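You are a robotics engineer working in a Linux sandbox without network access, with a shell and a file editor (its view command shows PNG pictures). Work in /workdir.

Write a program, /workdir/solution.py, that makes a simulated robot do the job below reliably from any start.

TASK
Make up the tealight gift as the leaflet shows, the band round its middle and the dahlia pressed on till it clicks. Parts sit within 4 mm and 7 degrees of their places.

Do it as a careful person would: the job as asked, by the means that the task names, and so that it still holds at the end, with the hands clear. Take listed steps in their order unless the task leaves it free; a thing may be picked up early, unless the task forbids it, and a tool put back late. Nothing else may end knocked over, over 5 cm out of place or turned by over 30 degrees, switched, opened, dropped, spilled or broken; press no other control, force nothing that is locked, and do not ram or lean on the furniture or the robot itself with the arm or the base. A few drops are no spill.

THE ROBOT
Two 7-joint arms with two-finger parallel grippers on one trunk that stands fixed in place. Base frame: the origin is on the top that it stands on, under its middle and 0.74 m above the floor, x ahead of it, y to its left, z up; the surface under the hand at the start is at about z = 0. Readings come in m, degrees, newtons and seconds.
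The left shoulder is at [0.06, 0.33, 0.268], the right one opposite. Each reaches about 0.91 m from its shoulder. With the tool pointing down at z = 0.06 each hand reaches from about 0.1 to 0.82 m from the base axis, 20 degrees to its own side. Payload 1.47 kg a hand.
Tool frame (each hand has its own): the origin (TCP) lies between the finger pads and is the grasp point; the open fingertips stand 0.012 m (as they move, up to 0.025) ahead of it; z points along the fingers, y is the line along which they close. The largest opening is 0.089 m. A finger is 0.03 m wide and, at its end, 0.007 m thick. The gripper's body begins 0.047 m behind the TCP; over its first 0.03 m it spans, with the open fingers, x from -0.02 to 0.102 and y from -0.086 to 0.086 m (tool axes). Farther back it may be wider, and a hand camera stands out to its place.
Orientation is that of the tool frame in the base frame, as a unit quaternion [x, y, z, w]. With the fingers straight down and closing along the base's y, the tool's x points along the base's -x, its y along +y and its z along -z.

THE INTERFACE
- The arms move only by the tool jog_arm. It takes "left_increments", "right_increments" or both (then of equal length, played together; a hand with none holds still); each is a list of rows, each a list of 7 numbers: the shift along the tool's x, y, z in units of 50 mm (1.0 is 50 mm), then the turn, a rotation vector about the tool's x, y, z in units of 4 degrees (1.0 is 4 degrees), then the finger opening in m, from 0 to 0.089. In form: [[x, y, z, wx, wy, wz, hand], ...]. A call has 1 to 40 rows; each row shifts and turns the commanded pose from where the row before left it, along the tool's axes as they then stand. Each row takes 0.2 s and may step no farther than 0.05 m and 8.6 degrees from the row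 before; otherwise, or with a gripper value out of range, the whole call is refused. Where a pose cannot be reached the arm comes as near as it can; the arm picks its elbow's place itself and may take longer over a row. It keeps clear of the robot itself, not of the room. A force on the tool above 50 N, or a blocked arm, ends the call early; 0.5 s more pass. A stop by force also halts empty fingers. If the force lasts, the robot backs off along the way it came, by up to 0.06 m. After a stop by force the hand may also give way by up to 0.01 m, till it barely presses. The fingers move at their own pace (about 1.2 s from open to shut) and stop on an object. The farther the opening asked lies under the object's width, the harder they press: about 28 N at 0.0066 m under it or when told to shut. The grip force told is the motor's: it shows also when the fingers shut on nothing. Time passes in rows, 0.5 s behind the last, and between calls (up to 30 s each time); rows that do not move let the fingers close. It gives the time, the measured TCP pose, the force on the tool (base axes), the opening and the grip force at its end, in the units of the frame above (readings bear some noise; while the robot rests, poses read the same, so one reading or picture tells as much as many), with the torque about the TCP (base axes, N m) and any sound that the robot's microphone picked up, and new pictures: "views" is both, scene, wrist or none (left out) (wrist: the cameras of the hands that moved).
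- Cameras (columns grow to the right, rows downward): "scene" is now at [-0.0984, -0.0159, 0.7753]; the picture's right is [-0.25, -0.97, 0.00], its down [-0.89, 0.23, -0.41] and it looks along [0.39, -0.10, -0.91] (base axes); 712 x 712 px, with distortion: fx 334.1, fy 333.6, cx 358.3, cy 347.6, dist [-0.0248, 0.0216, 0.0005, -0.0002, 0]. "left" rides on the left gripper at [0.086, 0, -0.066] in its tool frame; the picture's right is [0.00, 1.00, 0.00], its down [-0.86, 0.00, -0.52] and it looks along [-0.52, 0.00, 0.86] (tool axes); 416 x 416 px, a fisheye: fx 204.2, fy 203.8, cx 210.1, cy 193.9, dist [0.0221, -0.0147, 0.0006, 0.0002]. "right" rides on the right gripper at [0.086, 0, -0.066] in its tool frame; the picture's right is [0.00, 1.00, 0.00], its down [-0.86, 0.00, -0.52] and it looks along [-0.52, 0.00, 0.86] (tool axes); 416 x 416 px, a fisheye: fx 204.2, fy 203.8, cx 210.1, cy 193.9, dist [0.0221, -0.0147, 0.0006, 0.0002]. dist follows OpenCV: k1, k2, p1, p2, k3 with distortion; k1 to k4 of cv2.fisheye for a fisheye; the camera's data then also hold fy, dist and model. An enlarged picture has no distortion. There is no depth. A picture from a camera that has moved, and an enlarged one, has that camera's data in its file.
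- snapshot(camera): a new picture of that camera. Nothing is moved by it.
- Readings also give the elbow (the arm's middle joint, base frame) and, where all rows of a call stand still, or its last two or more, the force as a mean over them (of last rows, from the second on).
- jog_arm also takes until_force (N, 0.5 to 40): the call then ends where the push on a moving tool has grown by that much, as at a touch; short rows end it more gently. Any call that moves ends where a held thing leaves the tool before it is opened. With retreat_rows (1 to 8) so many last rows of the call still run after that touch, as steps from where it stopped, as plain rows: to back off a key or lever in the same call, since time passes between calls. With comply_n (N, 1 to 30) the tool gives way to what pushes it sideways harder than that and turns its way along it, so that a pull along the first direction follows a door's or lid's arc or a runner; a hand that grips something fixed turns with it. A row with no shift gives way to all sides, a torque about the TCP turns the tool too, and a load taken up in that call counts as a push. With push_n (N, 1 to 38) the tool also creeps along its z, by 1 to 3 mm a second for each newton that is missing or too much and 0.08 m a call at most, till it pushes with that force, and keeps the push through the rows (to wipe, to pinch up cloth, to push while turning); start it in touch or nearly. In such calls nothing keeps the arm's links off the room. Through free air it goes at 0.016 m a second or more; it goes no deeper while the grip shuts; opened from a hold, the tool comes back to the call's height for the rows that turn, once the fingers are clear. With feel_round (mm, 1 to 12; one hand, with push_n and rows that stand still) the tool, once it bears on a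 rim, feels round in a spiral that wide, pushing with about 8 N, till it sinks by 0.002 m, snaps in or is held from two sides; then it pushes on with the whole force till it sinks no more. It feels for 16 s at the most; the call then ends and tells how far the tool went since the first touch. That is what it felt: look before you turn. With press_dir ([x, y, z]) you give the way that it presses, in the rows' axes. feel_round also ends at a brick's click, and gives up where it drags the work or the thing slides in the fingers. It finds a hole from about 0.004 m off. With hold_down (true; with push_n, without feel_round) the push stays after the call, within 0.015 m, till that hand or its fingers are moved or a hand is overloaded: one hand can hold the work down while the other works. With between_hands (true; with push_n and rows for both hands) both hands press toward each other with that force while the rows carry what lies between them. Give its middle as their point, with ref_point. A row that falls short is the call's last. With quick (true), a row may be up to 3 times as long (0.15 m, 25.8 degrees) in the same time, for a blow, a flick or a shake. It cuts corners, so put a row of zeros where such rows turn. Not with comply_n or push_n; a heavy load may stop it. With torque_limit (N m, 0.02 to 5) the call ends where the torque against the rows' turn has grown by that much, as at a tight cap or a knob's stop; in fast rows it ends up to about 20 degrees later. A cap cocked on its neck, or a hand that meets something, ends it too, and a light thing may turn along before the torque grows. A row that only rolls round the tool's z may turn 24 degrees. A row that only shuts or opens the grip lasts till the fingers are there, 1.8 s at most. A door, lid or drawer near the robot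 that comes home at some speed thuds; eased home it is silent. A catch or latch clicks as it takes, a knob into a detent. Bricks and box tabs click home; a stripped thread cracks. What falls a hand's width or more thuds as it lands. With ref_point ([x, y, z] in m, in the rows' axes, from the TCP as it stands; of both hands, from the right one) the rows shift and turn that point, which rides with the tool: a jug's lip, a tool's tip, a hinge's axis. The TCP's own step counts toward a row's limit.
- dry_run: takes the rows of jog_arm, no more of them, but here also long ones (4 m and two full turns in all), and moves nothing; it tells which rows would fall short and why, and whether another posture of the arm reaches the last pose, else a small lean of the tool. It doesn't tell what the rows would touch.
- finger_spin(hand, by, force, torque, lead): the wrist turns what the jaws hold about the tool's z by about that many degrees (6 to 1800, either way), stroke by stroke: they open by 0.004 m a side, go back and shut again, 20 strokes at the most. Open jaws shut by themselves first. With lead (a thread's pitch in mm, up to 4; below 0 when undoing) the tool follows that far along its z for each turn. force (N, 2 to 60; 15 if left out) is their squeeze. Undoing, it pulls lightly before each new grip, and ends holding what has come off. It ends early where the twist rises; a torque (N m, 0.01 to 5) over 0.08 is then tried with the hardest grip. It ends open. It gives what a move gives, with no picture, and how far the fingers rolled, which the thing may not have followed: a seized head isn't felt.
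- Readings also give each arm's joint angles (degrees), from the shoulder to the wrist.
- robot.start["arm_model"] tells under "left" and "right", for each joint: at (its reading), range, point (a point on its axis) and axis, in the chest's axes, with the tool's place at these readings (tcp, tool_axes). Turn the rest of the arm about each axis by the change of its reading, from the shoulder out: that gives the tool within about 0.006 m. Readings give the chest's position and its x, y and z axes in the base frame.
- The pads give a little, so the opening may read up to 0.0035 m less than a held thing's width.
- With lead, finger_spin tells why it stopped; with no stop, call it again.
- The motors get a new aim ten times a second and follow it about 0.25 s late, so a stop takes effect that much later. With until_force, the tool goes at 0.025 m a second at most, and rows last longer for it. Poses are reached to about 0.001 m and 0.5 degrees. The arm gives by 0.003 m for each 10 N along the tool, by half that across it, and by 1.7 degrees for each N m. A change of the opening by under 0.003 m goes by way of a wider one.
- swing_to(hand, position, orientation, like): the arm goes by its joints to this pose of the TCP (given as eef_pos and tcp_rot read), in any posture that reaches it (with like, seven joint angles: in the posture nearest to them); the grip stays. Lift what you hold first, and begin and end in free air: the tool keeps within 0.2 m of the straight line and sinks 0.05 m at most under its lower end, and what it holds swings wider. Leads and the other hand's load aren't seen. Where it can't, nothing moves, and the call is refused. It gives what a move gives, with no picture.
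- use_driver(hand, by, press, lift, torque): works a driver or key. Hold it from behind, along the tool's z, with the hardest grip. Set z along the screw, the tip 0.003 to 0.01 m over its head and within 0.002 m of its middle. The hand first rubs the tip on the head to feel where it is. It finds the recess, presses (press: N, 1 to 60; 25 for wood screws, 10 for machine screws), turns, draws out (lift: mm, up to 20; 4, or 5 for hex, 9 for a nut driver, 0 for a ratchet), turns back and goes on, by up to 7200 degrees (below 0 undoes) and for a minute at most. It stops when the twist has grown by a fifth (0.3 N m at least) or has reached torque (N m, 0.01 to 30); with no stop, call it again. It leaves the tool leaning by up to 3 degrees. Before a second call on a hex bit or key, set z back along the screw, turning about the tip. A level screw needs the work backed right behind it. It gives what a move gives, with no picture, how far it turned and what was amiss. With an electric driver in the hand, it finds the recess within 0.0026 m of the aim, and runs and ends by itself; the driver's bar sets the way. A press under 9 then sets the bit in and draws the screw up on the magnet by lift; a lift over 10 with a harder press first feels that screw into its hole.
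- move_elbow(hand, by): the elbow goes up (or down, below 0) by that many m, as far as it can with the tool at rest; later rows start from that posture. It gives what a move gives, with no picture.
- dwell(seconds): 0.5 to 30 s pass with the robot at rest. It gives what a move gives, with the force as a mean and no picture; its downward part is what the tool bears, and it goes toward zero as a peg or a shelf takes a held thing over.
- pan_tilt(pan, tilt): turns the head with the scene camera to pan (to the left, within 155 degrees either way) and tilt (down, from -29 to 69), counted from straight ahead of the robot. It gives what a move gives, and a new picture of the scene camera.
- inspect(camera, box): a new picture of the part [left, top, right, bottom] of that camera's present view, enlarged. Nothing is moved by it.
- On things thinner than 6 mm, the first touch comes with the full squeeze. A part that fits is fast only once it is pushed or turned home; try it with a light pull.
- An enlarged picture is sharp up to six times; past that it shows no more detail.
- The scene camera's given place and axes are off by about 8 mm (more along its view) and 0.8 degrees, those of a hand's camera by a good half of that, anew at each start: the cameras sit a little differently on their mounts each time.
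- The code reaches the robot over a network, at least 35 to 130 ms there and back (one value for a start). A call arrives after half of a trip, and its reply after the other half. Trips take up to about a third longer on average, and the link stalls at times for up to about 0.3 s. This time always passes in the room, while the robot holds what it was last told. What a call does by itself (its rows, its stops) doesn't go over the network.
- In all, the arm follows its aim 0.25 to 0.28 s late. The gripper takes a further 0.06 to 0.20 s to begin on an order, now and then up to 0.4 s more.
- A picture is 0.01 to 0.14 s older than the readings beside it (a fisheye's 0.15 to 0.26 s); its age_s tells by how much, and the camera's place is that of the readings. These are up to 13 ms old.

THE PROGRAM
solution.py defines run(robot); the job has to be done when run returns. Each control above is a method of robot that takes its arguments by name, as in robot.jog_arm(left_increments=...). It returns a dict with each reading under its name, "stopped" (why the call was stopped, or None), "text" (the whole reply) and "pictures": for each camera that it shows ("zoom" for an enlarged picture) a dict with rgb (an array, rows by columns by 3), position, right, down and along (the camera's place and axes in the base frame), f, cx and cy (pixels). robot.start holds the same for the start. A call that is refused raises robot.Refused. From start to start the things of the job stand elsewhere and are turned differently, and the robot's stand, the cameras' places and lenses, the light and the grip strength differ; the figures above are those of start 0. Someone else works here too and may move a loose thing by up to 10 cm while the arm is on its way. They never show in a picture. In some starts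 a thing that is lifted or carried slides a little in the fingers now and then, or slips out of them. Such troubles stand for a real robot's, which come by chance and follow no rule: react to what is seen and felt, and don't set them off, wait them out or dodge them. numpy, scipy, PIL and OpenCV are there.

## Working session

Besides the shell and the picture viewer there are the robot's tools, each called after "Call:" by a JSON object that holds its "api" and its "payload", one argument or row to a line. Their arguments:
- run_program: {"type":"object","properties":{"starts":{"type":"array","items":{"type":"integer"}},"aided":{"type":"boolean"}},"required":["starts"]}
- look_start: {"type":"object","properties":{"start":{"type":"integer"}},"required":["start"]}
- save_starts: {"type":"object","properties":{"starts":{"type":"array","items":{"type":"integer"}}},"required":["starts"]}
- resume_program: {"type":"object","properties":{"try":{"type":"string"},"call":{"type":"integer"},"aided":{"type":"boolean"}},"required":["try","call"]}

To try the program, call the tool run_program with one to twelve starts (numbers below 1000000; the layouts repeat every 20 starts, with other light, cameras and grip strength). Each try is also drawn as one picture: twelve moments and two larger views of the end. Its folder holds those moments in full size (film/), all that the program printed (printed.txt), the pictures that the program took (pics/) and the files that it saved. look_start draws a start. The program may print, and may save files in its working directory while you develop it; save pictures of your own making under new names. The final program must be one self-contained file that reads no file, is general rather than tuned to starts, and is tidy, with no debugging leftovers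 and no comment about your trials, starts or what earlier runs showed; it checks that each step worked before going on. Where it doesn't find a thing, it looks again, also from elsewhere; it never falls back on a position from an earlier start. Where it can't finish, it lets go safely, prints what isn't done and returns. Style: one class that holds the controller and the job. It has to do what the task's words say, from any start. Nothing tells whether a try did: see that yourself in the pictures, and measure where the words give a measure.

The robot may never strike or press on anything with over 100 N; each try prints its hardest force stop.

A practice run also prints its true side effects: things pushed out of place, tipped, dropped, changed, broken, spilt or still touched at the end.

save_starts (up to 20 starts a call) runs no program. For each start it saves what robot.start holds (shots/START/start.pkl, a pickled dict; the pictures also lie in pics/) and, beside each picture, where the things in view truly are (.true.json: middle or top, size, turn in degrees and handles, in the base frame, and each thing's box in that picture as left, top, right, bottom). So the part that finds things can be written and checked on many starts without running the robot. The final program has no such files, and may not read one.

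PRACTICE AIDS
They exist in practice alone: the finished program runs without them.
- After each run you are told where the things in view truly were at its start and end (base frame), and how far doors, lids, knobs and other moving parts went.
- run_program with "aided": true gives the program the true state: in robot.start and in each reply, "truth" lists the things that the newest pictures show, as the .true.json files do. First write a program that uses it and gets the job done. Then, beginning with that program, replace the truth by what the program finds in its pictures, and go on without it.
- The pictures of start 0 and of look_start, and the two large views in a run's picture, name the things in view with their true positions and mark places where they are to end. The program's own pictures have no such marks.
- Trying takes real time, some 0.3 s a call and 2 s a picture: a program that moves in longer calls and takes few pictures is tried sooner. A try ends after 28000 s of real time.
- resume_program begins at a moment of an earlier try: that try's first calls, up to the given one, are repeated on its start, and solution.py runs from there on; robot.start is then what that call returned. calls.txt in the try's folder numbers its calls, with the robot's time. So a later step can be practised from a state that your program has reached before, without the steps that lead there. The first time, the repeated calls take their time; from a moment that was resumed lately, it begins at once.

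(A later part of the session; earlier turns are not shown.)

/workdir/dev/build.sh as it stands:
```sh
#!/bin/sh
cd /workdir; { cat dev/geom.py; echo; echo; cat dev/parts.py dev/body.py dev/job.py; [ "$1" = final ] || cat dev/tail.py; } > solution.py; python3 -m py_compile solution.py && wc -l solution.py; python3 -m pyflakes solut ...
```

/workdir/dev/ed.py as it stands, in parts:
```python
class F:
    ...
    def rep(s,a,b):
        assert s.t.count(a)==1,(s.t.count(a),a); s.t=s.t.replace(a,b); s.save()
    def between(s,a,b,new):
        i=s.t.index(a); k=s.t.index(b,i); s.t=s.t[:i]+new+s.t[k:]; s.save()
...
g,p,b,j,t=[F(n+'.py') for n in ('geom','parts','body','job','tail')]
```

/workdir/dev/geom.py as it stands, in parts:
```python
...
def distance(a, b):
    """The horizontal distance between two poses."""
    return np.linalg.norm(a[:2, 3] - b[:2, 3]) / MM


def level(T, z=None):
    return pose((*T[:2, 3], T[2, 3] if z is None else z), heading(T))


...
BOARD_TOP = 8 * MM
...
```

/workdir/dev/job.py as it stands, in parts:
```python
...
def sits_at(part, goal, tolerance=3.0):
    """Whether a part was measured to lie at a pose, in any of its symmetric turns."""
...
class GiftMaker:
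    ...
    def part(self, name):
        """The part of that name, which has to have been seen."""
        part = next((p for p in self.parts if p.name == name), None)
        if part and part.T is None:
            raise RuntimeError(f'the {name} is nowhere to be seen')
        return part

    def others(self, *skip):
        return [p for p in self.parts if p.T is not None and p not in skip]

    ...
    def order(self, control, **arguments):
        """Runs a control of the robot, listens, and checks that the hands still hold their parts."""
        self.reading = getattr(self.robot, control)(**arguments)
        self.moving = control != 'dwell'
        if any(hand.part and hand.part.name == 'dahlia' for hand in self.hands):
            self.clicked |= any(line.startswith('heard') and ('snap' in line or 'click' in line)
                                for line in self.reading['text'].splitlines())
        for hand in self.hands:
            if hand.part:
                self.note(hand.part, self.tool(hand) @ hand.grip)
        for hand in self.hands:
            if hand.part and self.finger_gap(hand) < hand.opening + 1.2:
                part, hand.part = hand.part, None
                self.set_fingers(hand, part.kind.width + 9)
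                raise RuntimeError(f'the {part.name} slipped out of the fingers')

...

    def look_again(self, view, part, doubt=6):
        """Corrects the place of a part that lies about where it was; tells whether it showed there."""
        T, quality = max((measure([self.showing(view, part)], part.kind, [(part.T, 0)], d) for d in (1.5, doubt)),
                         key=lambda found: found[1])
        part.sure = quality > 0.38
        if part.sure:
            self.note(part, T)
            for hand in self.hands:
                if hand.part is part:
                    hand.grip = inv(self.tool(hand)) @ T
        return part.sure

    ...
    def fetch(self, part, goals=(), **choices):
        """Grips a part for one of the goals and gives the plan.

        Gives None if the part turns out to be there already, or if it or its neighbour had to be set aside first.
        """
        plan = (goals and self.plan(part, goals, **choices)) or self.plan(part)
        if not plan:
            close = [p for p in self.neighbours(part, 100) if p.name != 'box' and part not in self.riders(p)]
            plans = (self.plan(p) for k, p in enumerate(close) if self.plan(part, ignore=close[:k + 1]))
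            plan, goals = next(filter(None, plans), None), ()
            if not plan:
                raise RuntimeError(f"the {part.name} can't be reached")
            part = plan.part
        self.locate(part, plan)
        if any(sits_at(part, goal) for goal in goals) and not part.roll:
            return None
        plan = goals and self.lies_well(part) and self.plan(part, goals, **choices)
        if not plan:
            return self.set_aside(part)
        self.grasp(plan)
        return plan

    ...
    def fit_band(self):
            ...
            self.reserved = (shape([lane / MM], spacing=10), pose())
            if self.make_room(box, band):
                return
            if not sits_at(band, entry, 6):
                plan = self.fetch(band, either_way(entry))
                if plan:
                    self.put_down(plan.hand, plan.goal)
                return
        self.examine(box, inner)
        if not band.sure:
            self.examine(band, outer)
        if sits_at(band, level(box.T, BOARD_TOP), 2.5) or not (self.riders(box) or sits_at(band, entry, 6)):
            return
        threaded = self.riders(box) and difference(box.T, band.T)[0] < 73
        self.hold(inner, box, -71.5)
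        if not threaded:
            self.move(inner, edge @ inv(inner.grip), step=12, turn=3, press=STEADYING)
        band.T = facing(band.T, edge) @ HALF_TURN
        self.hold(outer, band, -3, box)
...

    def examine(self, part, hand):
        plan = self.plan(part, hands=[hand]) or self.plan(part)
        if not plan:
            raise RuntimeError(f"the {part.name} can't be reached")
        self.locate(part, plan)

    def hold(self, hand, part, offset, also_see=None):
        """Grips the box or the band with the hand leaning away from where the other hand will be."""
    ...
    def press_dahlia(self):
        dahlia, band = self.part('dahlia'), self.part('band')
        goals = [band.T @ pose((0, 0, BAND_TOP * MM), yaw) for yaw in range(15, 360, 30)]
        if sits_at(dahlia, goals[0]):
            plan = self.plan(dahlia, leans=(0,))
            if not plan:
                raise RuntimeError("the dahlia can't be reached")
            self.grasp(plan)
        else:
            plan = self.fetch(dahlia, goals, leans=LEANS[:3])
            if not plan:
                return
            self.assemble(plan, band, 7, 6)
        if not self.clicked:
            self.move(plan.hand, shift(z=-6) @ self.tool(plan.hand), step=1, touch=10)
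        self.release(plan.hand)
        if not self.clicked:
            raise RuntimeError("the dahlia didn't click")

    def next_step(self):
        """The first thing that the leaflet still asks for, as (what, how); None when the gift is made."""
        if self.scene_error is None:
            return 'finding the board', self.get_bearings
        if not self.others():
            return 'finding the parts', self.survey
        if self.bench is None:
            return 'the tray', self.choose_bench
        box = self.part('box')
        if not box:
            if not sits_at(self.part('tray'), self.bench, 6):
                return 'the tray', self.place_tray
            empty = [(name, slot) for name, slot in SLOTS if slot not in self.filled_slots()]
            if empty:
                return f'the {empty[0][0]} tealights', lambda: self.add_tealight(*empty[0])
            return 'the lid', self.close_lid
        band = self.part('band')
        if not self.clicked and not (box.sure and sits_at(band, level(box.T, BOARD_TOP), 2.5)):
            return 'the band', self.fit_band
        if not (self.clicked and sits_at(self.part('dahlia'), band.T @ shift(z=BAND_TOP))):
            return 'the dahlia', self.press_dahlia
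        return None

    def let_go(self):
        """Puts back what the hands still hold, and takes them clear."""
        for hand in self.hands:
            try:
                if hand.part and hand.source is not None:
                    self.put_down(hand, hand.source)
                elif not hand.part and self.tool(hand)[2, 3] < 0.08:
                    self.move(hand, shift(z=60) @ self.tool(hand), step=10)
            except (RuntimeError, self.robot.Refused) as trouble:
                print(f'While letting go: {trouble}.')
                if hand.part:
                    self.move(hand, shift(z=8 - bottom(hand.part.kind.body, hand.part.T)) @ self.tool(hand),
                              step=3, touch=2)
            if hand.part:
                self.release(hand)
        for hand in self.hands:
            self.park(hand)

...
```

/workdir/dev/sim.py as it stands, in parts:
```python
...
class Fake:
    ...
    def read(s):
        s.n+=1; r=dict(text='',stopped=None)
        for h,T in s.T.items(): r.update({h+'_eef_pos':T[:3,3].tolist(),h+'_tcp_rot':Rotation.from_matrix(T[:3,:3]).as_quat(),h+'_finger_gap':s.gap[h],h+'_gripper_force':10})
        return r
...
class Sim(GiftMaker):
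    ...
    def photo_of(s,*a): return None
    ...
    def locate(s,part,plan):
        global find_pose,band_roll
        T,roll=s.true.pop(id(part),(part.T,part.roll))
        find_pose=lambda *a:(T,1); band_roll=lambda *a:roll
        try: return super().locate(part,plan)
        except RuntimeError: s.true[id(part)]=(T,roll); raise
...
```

```bash
cd /workdir; cat dev/geom.py; cat dev/tail.py; cat dev/ed.py; cat dev/res.py
```

```text
"""Makes up the tealight gift: tray, peach and ivory tealights, lid, band and dahlia.

Poses are 4 x 4 matrices in metres. Plain numbers for sizes, shifts and tolerances are in mm and degrees.
"""
import heapq
import itertools
from functools import cache
from types import SimpleNamespace

import cv2
import numpy as np
from scipy.ndimage import gaussian_filter1d, grey_opening, maximum_filter1d
from scipy.optimize import least_squares
from scipy.spatial import ConvexHull
from scipy.spatial.transform import Rotation

MM = 1e-3


# ---------------------------------------------------------------- poses

def pose(p=(0, 0, 0), yaw=0.0, pitch=0.0, roll=0.0):
    T = np.eye(4)
    T[:3, :3] = Rotation.from_euler('ZYX', [yaw, pitch, roll], degrees=True).as_matrix()
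    T[:3, 3] = p
    return T


def shift(x=0.0, y=0.0, z=0.0):
    """A pure shift, given in mm."""
    return pose(np.array([x, y, z]) * MM)


def motion(d):
    """The pose made of a shift d[:3] and a rotation vector d[3:]."""
    T = pose(d[:3])
    T[:3, :3] = Rotation.from_rotvec(d[3:]).as_matrix()
    return T


def difference(a, b):
    """Where b lies in the frame of a: a shift in mm and a rotation vector in degrees."""
    T = inv(a) @ b
    return np.append(T[:3, 3] / MM, Rotation.from_matrix(T[:3, :3]).as_rotvec(degrees=True))


def inv(T):
    return np.linalg.inv(T)


def apply(T, points):
    return np.asarray(points) @ T[:3, :3].T + T[:3, 3]


def heading(T):
    """The turn about the vertical, in degrees, that is left when the tilt is taken out."""
    return np.degrees(np.arctan2(T[1, 0] - T[0, 1], T[0, 0] + T[1, 1]))


def tilt(T):
    return np.degrees(np.arccos(np.clip(T[2, 2], -1, 1)))


def distance(a, b):
    """The horizontal distance between two poses."""
    return np.linalg.norm(a[:2, 3] - b[:2, 3]) / MM


def level(T, z=None):
    return pose((*T[:2, 3], T[2, 3] if z is None else z), heading(T))


def wrap(value, period=360.0):
    return (value + period / 2) % period - period / 2


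# ---------------------------------------------------------------- shapes (given in mm)

def corners(xs, ys, zs):
    return np.array(list(itertools.product(xs, ys, zs)), float)


def ring(radius, z, n=24):
    a = np.arange(n) * 2 * np.pi / n
    return np.column_stack([radius * np.cos(a), radius * np.sin(a), np.full(n, z)])


def along_edges(segments, spacing):
    """Points with their tangents, spread along line segments."""
    out = []
    for a, b in segments:
        length = np.linalg.norm(b - a)
        n = max(1, round(length / spacing))
        out += [[*(a + (b - a) * (k + 0.5) / n), *((b - a) / length)] for k in range(n)]
    return np.array(out).reshape(-1, 6)


def planes_of(points):
    return np.unique(ConvexHull(points).equations.round(7), axis=0)


def shape(solids=(), loops=(), spacing=2.0, striped=False):
    """A model made of convex solids, seen by their outline, and of loops with plain ground on their right."""
    solids = [s * MM for s in solids]
    segments = []
    for points in solids:
        hull = ConvexHull(points)
        for i, neighbours in enumerate(hull.neighbors):
            for k, j in enumerate(neighbours):
                if j > i and hull.equations[i, :3] @ hull.equations[j, :3] < 0.999:
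                    segments.append(points[np.delete(hull.simplices[i], k)])
    rims = [pair for loop in loops for pair in zip(loop * MM, np.roll(loop, -1, axis=0) * MM)]
    points, edges = np.vstack(solids + [loop * MM for loop in loops]), along_edges(segments, spacing * MM)
    return SimpleNamespace(solids=[planes_of(s) for s in solids], edges=edges, rims=along_edges(rims, spacing * MM),
                           points=points, wire=np.vstack([points, edges[:, :3]]), striped=striped)


def solids_at(model, T):
    return [planes @ inv(T) for planes in model.solids]


def gap(a, Ta, b, Tb):
    """About how far apart two placed shapes are (below 0 where they overlap)."""
    T = inv(Tb) @ Ta
    return min((planes[:, :3] @ points.T + planes[:, 3:]).max(0).min()
               for model, points in ((b, apply(T, a.wire)), (a, apply(inv(T), b.wire))) for planes in model.solids) / MM


def crosses(solids, eye, points, limit=np.inf):
    """Which rays from the eye through the points meet a solid (limit 1: before the point)."""
    hit = np.zeros(len(points), bool)
    for planes in solids:
        slope = (points - eye) @ planes[:, :3].T
        t = -(planes[:, :3] @ eye + planes[:, 3]) / np.where(slope == 0, 1e-12, slope)
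        enter, leave = np.where(slope < 0, t, 0).max(1), np.where(slope >= 0, t, np.inf).min(1)
        hit |= (enter < leave) & (enter < limit)
    return hit


# ---------------------------------------------------------------- pictures

def camera_pose(picture):
    T = pose(picture['position'])
    T[:3, :3] = Rotation.from_matrix(np.column_stack([picture[k] for k in ('right', 'down', 'along')])).as_matrix()
    return T


def make_view(picture, T, blockers=()):
    """An enlarged picture with its camera's pose and the solids that hide parts of it."""
    return SimpleNamespace(rgb=picture['rgb'].astype(np.float32), f=picture['f'],
                           c=np.array([picture['cx'], picture['cy']]), T=T, blockers=list(blockers))


def project(view, points):
    q = apply(inv(view.T), points)
    return view.f * q[..., :2] / np.maximum(q[..., 2:], MM) + view.c


def on_plane(view, uv, z):
    rays = np.column_stack([(uv - view.c) / view.f, np.ones(len(uv))]) @ view.T[:3, :3].T
    return view.T[:3, 3] + rays * ((z - view.T[2, 3]) / rays[:, 2:])


def sample(view, uv):
    uv = uv.astype(np.float32)
    return cv2.remap(view.rgb, uv[..., 0], uv[..., 1], cv2.INTER_CUBIC, borderMode=cv2.BORDER_REPLICATE)


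# ---------------------------------------------------------------- fitting a model to the edges in pictures

def outline(view, model, T):
    """The model's visible outline: points, their pixels, and the pixels per mm outward."""
    eye = apply(inv(T), view.T[:3, 3])
    samples = np.vstack([model.edges, model.rims])
    P, tangent = samples[:, :3], samples[:, 3:]
    out = np.cross(tangent, eye - P)
    keep = np.linalg.norm(out, axis=1) > 0.25 * np.linalg.norm(eye - P, axis=1)
    out /= np.linalg.norm(out, axis=1, keepdims=True) + 1e-12
    n = len(model.edges)
    front, back = (crosses(model.solids, eye, P[:n] + s * 0.01 * MM * out[:n]) for s in (1, -1))
    keep[:n] &= front != back
    out[:n][front] *= -1
    P, out, tangent = P[keep], out[keep], tangent[keep]
    uv = project(view, apply(T, P))
    along = project(view, apply(T, P + MM * tangent)) - uv
    normal = along[:, ::-1] * [1, -1] / np.linalg.norm(along, axis=1, keepdims=True)
    scale = ((project(view, apply(T, P + MM * out)) - uv) * normal).sum(1)
    keep = ((uv > 4) & (uv < np.array(view.rgb.shape[1::-1]) - 5)).all(1)
    for step in (0, 1.5 * MM):
        keep &= ~crosses(view.blockers, view.T[:3, 3], apply(T, P + step * out), 1.0)
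    return P[keep], uv[keep], (normal * scale[:, None])[keep]


def edge_scores(view, uv, outward, reach, striped):
    """Searches across the outline for colour steps with plain ground beyond them; thin lines count only if striped.

    Gives the offsets tried (mm), and for each point and offset the step's exact place and its score.
    """
    size = np.linalg.norm(outward, axis=1)
    ds = 0.5 / np.median(size)
    s = np.arange(-np.ceil(reach / ds) - 4, np.ceil((reach + 3.5) / ds) + 9) * ds
    sideways = (outward[:, ::-1] * [1, -1] / size[:, None])[:, None]
    line = uv[:, None] + s[:, None] * outward[:, None]
    colour = np.mean([sample(view, line + k * sideways) for k in (-1, 0, 1)], axis=0)
    if not striped:
        colour = grey_opening(colour, size=(1, 2 * int(0.5 / ds + 1.5) + 1, 1))
    step = np.linalg.norm(gaussian_filter1d(colour, 1.5, axis=1, order=1, mode='nearest'), axis=2)
    sharp = step / (step + 6)
    half = int(1.5 / ds)
    beyond = np.roll(maximum_filter1d(sharp, 2 * half + 1, axis=1), -(half + 6), axis=1)
    before, after = np.roll(step, 1, 1), np.roll(step, -1, 1)
    peak = (step >= before) & (step > after) & (abs(s) <= reach)
    where = s + ds * np.clip((before - after) / np.minimum(2 * (before - 2 * step + after), -1e-6), -0.5, 0.5)
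    return s, where, np.where(peak, sharp * (1.1 - beyond), 0)


def shifted(T, axes, d):
    """T shifted along the given axes and turned about its own origin."""
    out = T.copy()
    out[:3, 3] += axes @ d[:3]
    out[:3, :3] = Rotation.from_rotvec(axes @ d[3:]).as_matrix() @ T[:3, :3]
    return out


def observe(views, model, T, axes, reach):
    """For each view: how the outline moves with the six pose changes, and the edges near it."""
    out = []
    for view in views:
        P, uv, outward = outline(view, model, T)
        if len(P) >= 3:
            moved = [project(view, apply(shifted(T, axes, d * 1e-5), P)) for d in np.eye(6)]
            J = np.stack([((m - uv) * outward).sum(1) / (outward ** 2).sum(1) / 1e-5 for m in moved], 1)
            out.append((J, *edge_scores(view, uv, outward, reach, model.striped)))
    return out


def fit(views, model, T, freedom, axes=np.eye(3), reach=3.0, tolerance=0.5):
    """Refines a pose that may be off by freedom (mm and degrees, along and about the axes).

    Gives the pose and the share of the outline that lies on edges, in the worse of the first two axes.
    """
    bound = np.maximum(freedom, 0.01) * np.repeat([MM, np.pi / 180], 3)
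    seen = observe(views, model, T, axes, 0.5)
    if not seen:
        return T, 0.0
    effect = np.abs(np.vstack([o[0] for o in seen])).max(0) * bound
    widest = np.argsort(effect)[-3:]
    tries = np.array(list(itertools.product(*[
        np.linspace(-b, b, 2 * min(int(e / 0.7), 8) + 1) if k in widest and e > 0.7 else [0]
        for k, (b, e) in enumerate(zip(bound, effect))])))
    votes = 0
    for J, s, _, score in observe(views, model, T, axes, np.linalg.norm(effect[widest]) + 1):
        width = max(0.5, effect.max() / 16) / (s[1] - s[0])
        soft = gaussian_filter1d(maximum_filter1d(score, int(2 * width) + 1, axis=1), width / 2, axis=1)
        index = np.clip(np.rint((tries @ J.T - s[0]) / (s[1] - s[0])).astype(int), 0, len(s) - 1)
        votes = votes + soft[np.arange(len(J)), index].sum(1)
    total = tries[np.argmax(votes)]
    T = shifted(T, axes, total)
    last = 1.7 * tolerance
    # Blur makes bright things look larger. Where the height is known, that is a seventh unknown.
    stiffness = 4 / np.append(bound, (0.01 if freedom[2] else 0.2) * MM) ** 2
    for reach in (*np.geomspace(reach, last, 2 + int(2 * np.log2(reach / last))), last):
        seen = observe(views, model, T, axes, reach)
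        if not seen:
            return T, 0.0
        J = np.pad(np.vstack([o[0] for o in seen]), ((0, 0), (0, 1)), constant_values=1 / MM)
        best = [(score * np.exp(-(s / reach) ** 2)).argmax(1)[:, None] for _, s, _, score in seen]
        offset, weight = (np.concatenate([np.take_along_axis(o[k], b, 1)[:, 0] for o, b in zip(seen, best)])
                          for k in (2, 3))
        weight = np.where(weight > 0.15, weight, 0)
        d = np.zeros(7)
        for _ in range(6):
            w = weight / (1 + ((offset - J @ d) / (reach / 4)) ** 2) / tolerance ** 2
            d = np.linalg.solve(J.T @ (J * w[:, None]) + np.diag(stiffness),
                                J.T @ (w * offset) - stiffness * np.append(total, 0))
        total = total + d[:6]
        T = shifted(T, axes, d[:6])
    agree = np.minimum(weight / 0.4, 1) * (abs(offset - J @ d) < tolerance)
    return T, min(agree @ J[:, k] ** 2 / ((J[:, k] ** 2).sum() + 1) for k in (0, 1))


# ---------------------------------------------------------------- a hand camera's mount, from the board's grid

BOARD_TOP = 8 * MM
GRID = 20 * MM


def grid_marks(rgb):
    """Pixels on thin bright lines over plain ground, with the lines' directions."""
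    grey = rgb.mean(2)
    smooth = cv2.GaussianBlur(np.log(grey + 10), (0, 0), 1.0)
    gx, gy = (cv2.Sobel(smooth, -1, i, 1 - i, ksize=1) / 2 for i in (1, 0))
    xx, yy = (cv2.Sobel(smooth, -1, i, 2 - i, ksize=1) for i in (2, 0))
    xy = cv2.Sobel(smooth, -1, 1, 1, ksize=3) / 4
    bend = (xx + yy) / 2 - np.hypot((xx - yy) / 2, xy)
    angle = 0.5 * np.arctan2(-2 * xy, yy - xx)
    normal = np.dstack([np.cos(angle), np.sin(angle)])
    to_crest = normal * (-(gx * normal[..., 0] + gy * normal[..., 1]) / np.minimum(bend, -1e-6))[..., None]
    ground, kernel = cv2.medianBlur(grey.astype(np.uint8), 5), np.ones((11, 11))
    plain = cv2.dilate(ground, kernel) < 1.15 * cv2.erode(ground, kernel) + 3
    found = (bend < -0.006) & (abs(to_crest) < 0.5).all(2) & plain
    return (np.argwhere(found)[:, ::-1] + to_crest[found])[::2], (normal[found][:, ::-1] * [1, -1])[::2]


def pose_over_grid(view):
    """The camera's pose in axes that follow the grid, up to whole squares, and how many marks agree."""
    uv, tangent = grid_marks(view.rgb)
    if len(uv) < 100:
        return view.T, 0
    d = (on_plane(view, uv + tangent, BOARD_TOP) - on_plane(view, uv, BOARD_TOP))[:, :2] @ [1, 1j]
    turn = -np.angle((d ** 4 / abs(d) ** 4).sum()) / 4
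    d = d * np.exp(1j * turn)
    straight = abs(np.sin(2 * np.angle(d))) < 0.25
    uv, axis = uv[straight], (abs(d.real) > abs(d.imag))[straight].astype(int)

    def across(x):
        moved = SimpleNamespace(f=view.f, c=view.c, T=shifted(view.T, np.eye(3), x))
        return on_plane(moved, uv, BOARD_TOP)[np.arange(len(uv)), axis]

    x = np.array([0, 0, 0, 0, 0, turn])
    waves = np.exp(2j * np.pi * across(x) / GRID)
    x[:2] = [-np.angle(waves[axis == k].sum()) * GRID / (2 * np.pi) for k in (0, 1)]
    for scale in (3, 1, 0.3, 0.1):
        x = least_squares(lambda x: wrap(across(x), GRID) / MM, x, loss='cauchy', f_scale=scale, x_scale=MM).x
    agree = abs(wrap(across(x), GRID)) < 0.3 * MM
    return shifted(view.T, np.eye(3), x), min(agree[axis == k].sum() for k in (0, 1))


def mount_error(pairs):
    """The camera's error on its mount, from pairs of told and seen poses; with the misfit of each (mm)."""
    def misfit(x):
        out = []
        for told, seen in pairs:
            T = pose((x[6], x[7], 0), np.degrees(x[8])) @ told @ motion(x[:6])
            off = T[:3, 3] - seen[:3, 3]
            out += [*wrap(off[:2], GRID) / MM, off[2] / MM, *3 * difference(seen, T)[3:]]
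        return np.append(out, x[:6] / np.repeat([0.03, 0.1], 3))

    turn = np.radians(np.median([heading(seen @ inv(told)) for told, seen in pairs]))
    best = min((least_squares(misfit, [0, 0, 0, 0, 0, 0, dx, dy, turn], x_scale=MM, loss='soft_l1', f_scale=0.3)
                for dx, dy in itertools.product(np.arange(3) * GRID / 3, repeat=2)), key=lambda r: r.cost)
    return motion(best.x[:6]), best.fun[:-6].reshape(-1, 6)




# ================================================================ development only
import pickle, time, traceback
np.set_printoptions(precision=1, suppress=True, linewidth=200)
LOG = []; OUT = open('log.txt', 'w'); TR = open('trace.txt', 'w'); G = None
def say(*a): print(f'[{G.n} {G.reading["t"]:.0f}s]', *a, file=OUT, flush=True)
def sh(T): return f'{T[:3,3]*1e3} y{heading(T):.1f} t{tilt(T):.1f}'
class Proxy:
    def __init__(s, r): s.r = r; s.start = r.start; s.Refused = r.Refused
    def __getattr__(s, name):
        def call(**k):
            r = getattr(s.r, name)(**k); G.n += 1
            if r.get('truth'): G.truth = r['truth']
            if name in ('jog_arm', 'swing_to', 'dwell'):
                for h in ('left', 'right'):
                    if h + '_increments' in k or k.get('hand') == h:
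                        print(G.n, name, h[0], len(k.get(h + '_increments', [])), np.array(r[h + '_eef_pos']) * 1e3, Rotation.from_matrix(Rotation.from_quat(r[h + '_tcp_rot']).as_matrix() @ DOWN[:3, :3]).as_euler('ZYX', degrees=True), 'F', r[h + '_ft_force'], 'g', round(r[h + '_finger_gap'] * 1e3, 1), r[h + '_gripper_force'], np.round(r[h + '_joint angles']).astype(int), 'STOP' * bool(r['stopped']), file=TR, flush=True)
                extra = [l[:170] for l in r['text'].split('\n') if not l.startswith(('left_', 'right_', 't:', 'chest', 'head')) and 'joints allow' not in l and 'as was asked' not in l]
                F = max(np.linalg.norm(r[h + '_ft_force']) for h in ('left', 'right'))
                if extra or F > 9: say('   !', name, extra, round(F, 1), [np.round(r[h + '_joint angles']).astype(int) for h in ('left', 'right')])
            return r
        return call
_measure, _fit, _find_part, _mount_error = measure, fit, find_part, mount_error
def keep(tag, views, model, T, q):
    LOG.append(dict(tag=tag, n=G.n, views=[SimpleNamespace(**{**vars(v), 'rgb': cv2.imencode('.webp', v.rgb.astype(np.uint8), [cv2.IMWRITE_WEBP_QUALITY, 97])[1]}) for v in views], model=model, T=T, q=q))
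def mount_error(p):
    r = _mount_error(p); say('mount', len(p), difference(np.eye(4), r[0]), abs(r[1]).max(1).round(2).tolist()); return r
def find_part(name, *a):
    r = _find_part(name, *a); say('  found', name, sh(r[0]), round(float(r[1]), 2)); return r
_find_pose = find_pose
def find_pose(views, k, T, B):
    r = _find_pose(views, k, T, B); name = [n for n in KINDS if KINDS[n] is k][0]
    say('  pose', name, len(views), sh(r[0]), round(float(r[1]), 2), 'moved', round(distance(T, r[0]), 1)); keep('pose', views, name, r[0], r[1]); LOG[-1].update(T0=T, B=B); return r
def measure(views, k, guesses, doubt):
    r = _measure(views, k, guesses, doubt)
    if G.inside == 'look_again' and doubt < 2: G.first = r
    elif G.inside == 'look_again':
        name = [n for n in KINDS if KINDS[n] is k][0]; r = max(G.first, r, key=lambda f: f[1])
        say('  look', name, difference(guesses[0][0], r[0])[[0, 1, 5]], round(float(r[1]), 2)); keep('look', views, name, r[0], r[1]); LOG[-1].update(T0=guesses[0][0])
    return r
def fit(views, model, T, *a, **k):
    r = _fit(views, model, T, *a, **k)
    if G.inside == 'check_grip':
        name = [n for n in KINDS if KINDS[n].outline is model][0]
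        say('  grip', name, difference(T, r[0]), round(float(r[1]), 2)); keep('grip', views, name, r[0], r[1]); LOG[-1].update(T0=T)
    if model is BOARD: say('board', sh(r[0]), round(float(r[1]), 2)); keep('board', views, 'board', r[0], r[1])
    return r
class Dev(GiftMaker):
    n = 0; inside = None; truth = None
def spy(name, text=None):
    f = getattr(GiftMaker, name)
    def g(self, *a, **k):
        old, self.inside, t = self.inside, name, time.process_time()
        try: r = f(self, *a, **k)
        except RuntimeError as e:
            if not getattr(e, 'said', 0): say('TROUBLE in', name, e); e.said = 1
            raise
        finally: self.inside = old
        if text:
            m = text(r, time.process_time() - t, *a, **k)
            if m: say(m)
        return r
    setattr(Dev, name, g)
def tplan(r, t, part, goals=(), **k):
    return f' plan {part.name} {len(goals)} {t:.1f}s ' + (f'{r.hand.name[0]} c{r.cost:.0f} o{r.opening:.0f} lean{tilt(r.grasp@DOWN):.0f} off{r.grasp[0,3]*1e3:.0f} j7 {wrist_angle(r.hand, r.start@r.grasp):.0f}' + (f' -> {sh(r.goal)}' if goals else '') if r else 'NONE')
for n in ('look_again', 'check_grip', 'locate', 'assemble', 'carry', 'go', 'order', 'move_together', 'thread', 'centre_band', 'confirm', 'set_aside', 'hold', 'fetch'): spy(n)
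spy('plan', tplan)
spy('grasp', lambda r, t, plan, *a: f' held {plan.part.name} gap {G.finger_gap(plan.hand):.1f} {G.reading[plan.hand.name+"_gripper_force"]}N')
spy('lower', lambda r, t, hand, goal, *a: f' lowered {r} {difference(goal, hand.part.T)} z{G.tool(hand)[2, 3] * 1e3:.1f}')
spy('next_step', lambda r, t: f'STEP {r and r[0]}')
spy('choose_bench', lambda r, t: f'bench {sh(G.bench)}')
spy('search', lambda r, t, views, wanted: keep('search', views, 'board', G.board, 0) or f'missing {[p.name for p in r]} {t:.1f}s')
def run(robot):
    global G
    G = Dev(Proxy(robot))
    try: G.make_gift()
    except Exception: traceback.print_exc(file=OUT); raise
    finally: pickle.dump(LOG, open('log.pkl', 'wb')); OUT.close()
class F:
    def __init__(s,name): s.name='/workdir/dev/'+name; s.t=open(s.name).read()
    def rep(s,a,b):
        assert s.t.count(a)==1,(s.t.count(a),a); s.t=s.t.replace(a,b); s.save()
    def between(s,a,b,new):
        i=s.t.index(a); k=s.t.index(b,i); s.t=s.t[:i]+new+s.t[k:]; s.save()
    def save(s): open(s.name,'w').write(s.t)
g,p,b,j,t=[F(n+'.py') for n in ('geom','parts','body','job','tail')]
"""summarise run folders: python3 dev/res.py 025"""
import sys,glob,re
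for d in sorted(glob.glob(f'/workdir/runs/{sys.argv[1]}_*'),key=lambda d:int(d.split('start')[1])):
    try: L=open(d+'/log.txt').read().splitlines()
    except OSError: L=[]
    print(d.split('/')[-1],L[-1][:60] if L else '', '| steps',sum('STEP' in l for l in L))
    for l in L:
        if 'TROUBLE' in l or 'Error' in l or ('   ! ' in l and 'snap' not in l): print('    ',l[:int(sys.argv[2]) if len(sys.argv)>2 else 150])
```

```bash
cd /workdir; cat > /tmp/e.py <<'EOF'
exec(open('/workdir/dev/ed.py').read())
j.rep("""        if any(hand.part and hand.part.name == 'dahlia' for hand in self.hands):
            self.clicked |= any(line.startswith('heard') and ('snap' in line or 'click' in line)
                                for line in self.reading['text'].splitlines())
""","""        self.clicked |= any(line.startswith('heard') and ('snap' in line or 'click' in line)
                            for line in self.reading['text'].splitlines())
""")
j.rep("""        if not self.clicked:
            raise RuntimeError("the dahlia didn't click")
""","""        if not self.clicked:
            raise RuntimeError("the dahlia didn't click")
        if not self.look_again(self.photo_of(plan.hand, dahlia, 14), dahlia):
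            self.locate(dahlia, plan)
""")
j.between("""        band = self.part('band')
        if not self.clicked and not (box.sure""","""    def let_go""","""        band = self.part('band')
        if self.clicked and self.part('dahlia').sure and distance(band.T, self.part('dahlia').T) < 10:
            return None
        if not (box.sure and sits_at(band, level(box.T, BOARD_TOP), 2.5)):
            return 'the band', self.fit_band
        return 'the dahlia', self.press_dahlia

""")
j.rep("""    def examine(self, part, hand):
        plan = self.plan(part, hands=[hand]) or self.plan(part)
        if not plan:
            raise RuntimeError(f"the {part.name} can't be reached")
        self.locate(part, plan)

""","")
j.rep("""    def look_again(self, view, part, doubt=6):""","""    def examine(self, part, hands=None):
        \"\"\"Measures a part, with one of these hands if it can, even where other parts leave no room to grip it.\"\"\"
        plan = self.plan(part, hands=hands) or self.plan(part, ignore=self.others())
        if not plan:
            raise RuntimeError(f"the {part.name} can't be reached")
        self.locate(part, plan)

    def look_again(self, view, part, doubt=6):""")
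j.rep("self.examine(box, inner)","self.examine(box, [inner])")
j.rep("self.examine(band, outer)","self.examine(band, [outer])")
j.rep("""        plan = (goals and self.plan(part, goals, **choices)) or self.plan(part)
        if not plan:
""","""        plan = (goals and self.plan(part, goals, **choices)) or self.plan(part)
        if not plan and not part.sure:
            return self.examine(part)
        if not plan:
""")
j.rep("Gives None if the part turns out to be there already, or if it or its neighbour had to be set aside first.",
      "Gives None if the part is there already, or first had to be looked at, set aside or cleared of a neighbour.")
EOF
python3 /tmp/e.py; dev/build.sh; time python3 dev/sim.py 0 19 -q | tail -25; cat dev/x_creep.py; cat dev/sim.py | head -120
```

```text
1584 solution.py
def truth(tag):
    L = G.robot.r.snapshot(camera='scene').get('truth') or []
    L = L['things'] if isinstance(L, dict) else L
    tray = [t for t in L if 'tray' in t['name']] or [t for t in L if 'lid' in t['name']]
    if tray:
        T = pose(tray[0]['centre'], tray[0]['yaw'])
        rel = lambda t: (apply(inv(T), t['centre']) * 1e3).round().astype(int).tolist()
        say('TRUTH', tag, tray[0]['name'][-4:], np.array(tray[0]['centre']) * 1e3, tray[0]['yaw'], tray[0]['tilt'], 'lights', sorted([rel(t)[0] for t in L if 'light' in t['name']]), [(t['name'][-4:], rel(t), t['tilt']) for t in L if t['name'][-4:] in ('band', ' lid')], [G.reading[h + '_ft_force'] for h in ('left', 'right')])
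def after(name):
    f = getattr(Dev, name)
    def g(self, *a, **k):
        r = f(self, *a, **k); truth(name); return r
    setattr(Dev, name, g)
for n in ('add_tealight', 'close_lid', 'hold', 'thread', 'centre_band'): after(n)
"""offline logic harness: python3 dev/sim.py first last [jitter] [-v]"""
import sys,glob,json,time
for f in ('geom','parts','body','job'): exec(open(f'/workdir/dev/{f}.py').read())
np.set_printoptions(precision=1,suppress=True,linewidth=170)
def sh(T): return f'{T[:3,3]*1e3} y{heading(T):.0f} t{tilt(T):.0f}'
def short(t): return t['name'].split()[0 if 'light' in t['name'] else -1]
def layout(n): return list({(t['name'],tuple(t['centre'])):t for g in glob.glob(f'/workdir/shots/{n%20}/pics/*.true.json') for t in json.load(open(g))['things']}.values())
V='-v' in sys.argv
class Fake:
    class Refused(Exception): pass
    def __init__(s):
        s.T={h:pose((0.3,0.43*k,0.45),180)@DOWN for h,k in (('left',1),('right',-1))}; s.gap={h:0.08 for h in s.T}; s.n=0; s.start=s.read()
    def read(s):
        s.n+=1; r=dict(text='',stopped=None)
        for h,T in s.T.items(): r.update({h+'_eef_pos':T[:3,3].tolist(),h+'_tcp_rot':Rotation.from_matrix(T[:3,:3]).as_quat(),h+'_finger_gap':s.gap[h],h+'_gripper_force':10})
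        return r
    def jog_arm(s,until_force=None,push_n=None,press_dir=None,**k):
        for key,rows in k.items():
            h=key.split('_')[0]
            for r in rows: s.T[h]=s.T[h]@motion(np.array(r[:6])*np.repeat([0.05,np.radians(4)],3))
            s.gap[h]=r[6]
            for w,q in ((46,4),(37.6,5),(50,5),(50,6),(54.6,5),(39.8,5)):
                if abs(r[6]*1e3-(w-q))<1e-6: s.gap[h]=w*MM
        return s.read()
    def swing_to(s,hand,position,orientation,like):
        s.T[hand]=pose(position); s.T[hand][:3,:3]=Rotation.from_quat(orientation).as_matrix(); return s.read()
    def dwell(s,seconds): return s.read()
class Sim(GiftMaker):
    def setup(s,n,rng,jit):
        L=layout(n); B=[t for t in L if short(t)=='board'][0]
        s.board=pose((*B['centre'][:2],BOARD_TOP),B['yaw']+90); s.scene_error=np.eye(4)
        s.true={}; s.asides=0; s.maxcost=0; s.rng=rng
        for t in L:
            p=next((p for p in s.parts if p.name==short(t) and p.T is None),None)
            if not p: continue
            T=pose((*t['centre'][:2],BOARD_TOP),t['yaw']); roll=0
            if t['tilt']>60: roll=90; T=shift(z=-8)@T
            elif t['tilt']>2: T=resting_poses(p.kind,T,s.board,10)[-2][0]
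            elif t['foot_top_z'][0]<0.002: T=shift(z=-8)@T
            p.T=T; s.true[id(p)]=(T,roll)
        for p in list(rng.permutation(s.parts))[:jit]:
            for _ in range(100):
                a=rng.uniform(0,7); d=rng.uniform(40,100); T=shift(d*np.cos(a),d*np.sin(a))@level(p.T,BOARD_TOP)@pose(yaw=rng.uniform(-20,20))
                if (abs(difference(s.board,T)[:2])<(150,375)).all() and s.room(p.kind.body,T,p)>8: p.T=T; s.true[id(p)]=(T,0); break
        for p in s.parts: p.T=shift(*rng.normal(0,3,2))@level(p.T,BOARD_TOP)
    def survey(s): pass
    def release(s,hand,*a):
        if hand.part and hand.part.name=='box': s.reach=getattr(s,'reach',[])
        return super().release(hand,*a)
    def move_together(s,goals,**k):
        for h,T in goals:
            if h.part and h.part.name=='box': s.worst=max(getattr(s,'worst',0),strain(h,T))
        return super().move_together(goals,**k)
    def photo_of(s,*a): return None
    def showing(s,*a): return None
    def check_grip(s,h): pass
    def look_again(s,view,part,doubt=6): part.sure=True; return True
    def lower(s,hand,goal,*a):
        s.move(hand,goal@inv(hand.grip)); s.clicked=hand.part.name=='dahlia'; return True
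    def set_aside(s,part):
        s.asides+=1; roll=part.roll; super().set_aside(part)
        if roll and tilt(s.attempt.goal)<10: s.true[id(part)]=(part.T,roll*(1 if 1 else -1))
    def locate(s,part,plan):
        global find_pose,band_roll
        T,roll=s.true.pop(id(part),(part.T,part.roll))
        find_pose=lambda *a:(T,1); band_roll=lambda *a:roll
        try: return super().locate(part,plan)
        except RuntimeError: s.true[id(part)]=(T,roll); raise
    def plan(s,part,goals=(),**k):
        t=time.time(); r=super().plan(part,goals,**k)
        if r: s.maxcost=max(s.maxcost,r.cost)
        if V: print(f'  plan {part.name} {sh(part.T)} {len(goals)} {time.time()-t:.1f}s '+(f'{r.hand.name[0]} c{r.cost:.0f} o{r.opening:.0f} lean{tilt(r.grasp@DOWN):.0f} off{r.grasp[0,3]*1e3:.0f} j7 {wrist_angle(r.hand, r.start@r.grasp):.0f}'+(f' -> {sh(r.goal)}' if goals else '') if r else 'NONE'))
        return r
    def next_step(s):
        if time.time()-t>100: raise KeyboardInterrupt
        r=super().next_step()
        if V: print('STEP',r and r[0])
        return r
import io,contextlib
args=[int(a) for a in sys.argv[1:] if a[0]!='-']
for n in range(args[0],args[1]+1):
    G=Sim(Fake()); G.setup(n,np.random.default_rng(n),args[2] if len(args)>2 else 0); t=time.time(); o=io.StringIO()
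    with contextlib.redirect_stdout(sys.stdout if V else o): 
        try: G.make_gift()
        except KeyboardInterrupt: print('TIMEOUT')
    L=o.getvalue().splitlines()
    if L!=['The gift is made up.'] or '-q' not in sys.argv: print(n,f'{time.time()-t:.0f}s calls',G.robot.n,'asides',G.asides,'maxcost',round(G.maxcost),'strain',np.round(getattr(G,'worst',0)),'board y',round(G.board[1,3]*1e3),'' if L==['The gift is made up.'] else list(dict.fromkeys(L)),flush=True)
real	1m40.579s
user	1m35.945s
sys	0m0.282s
```

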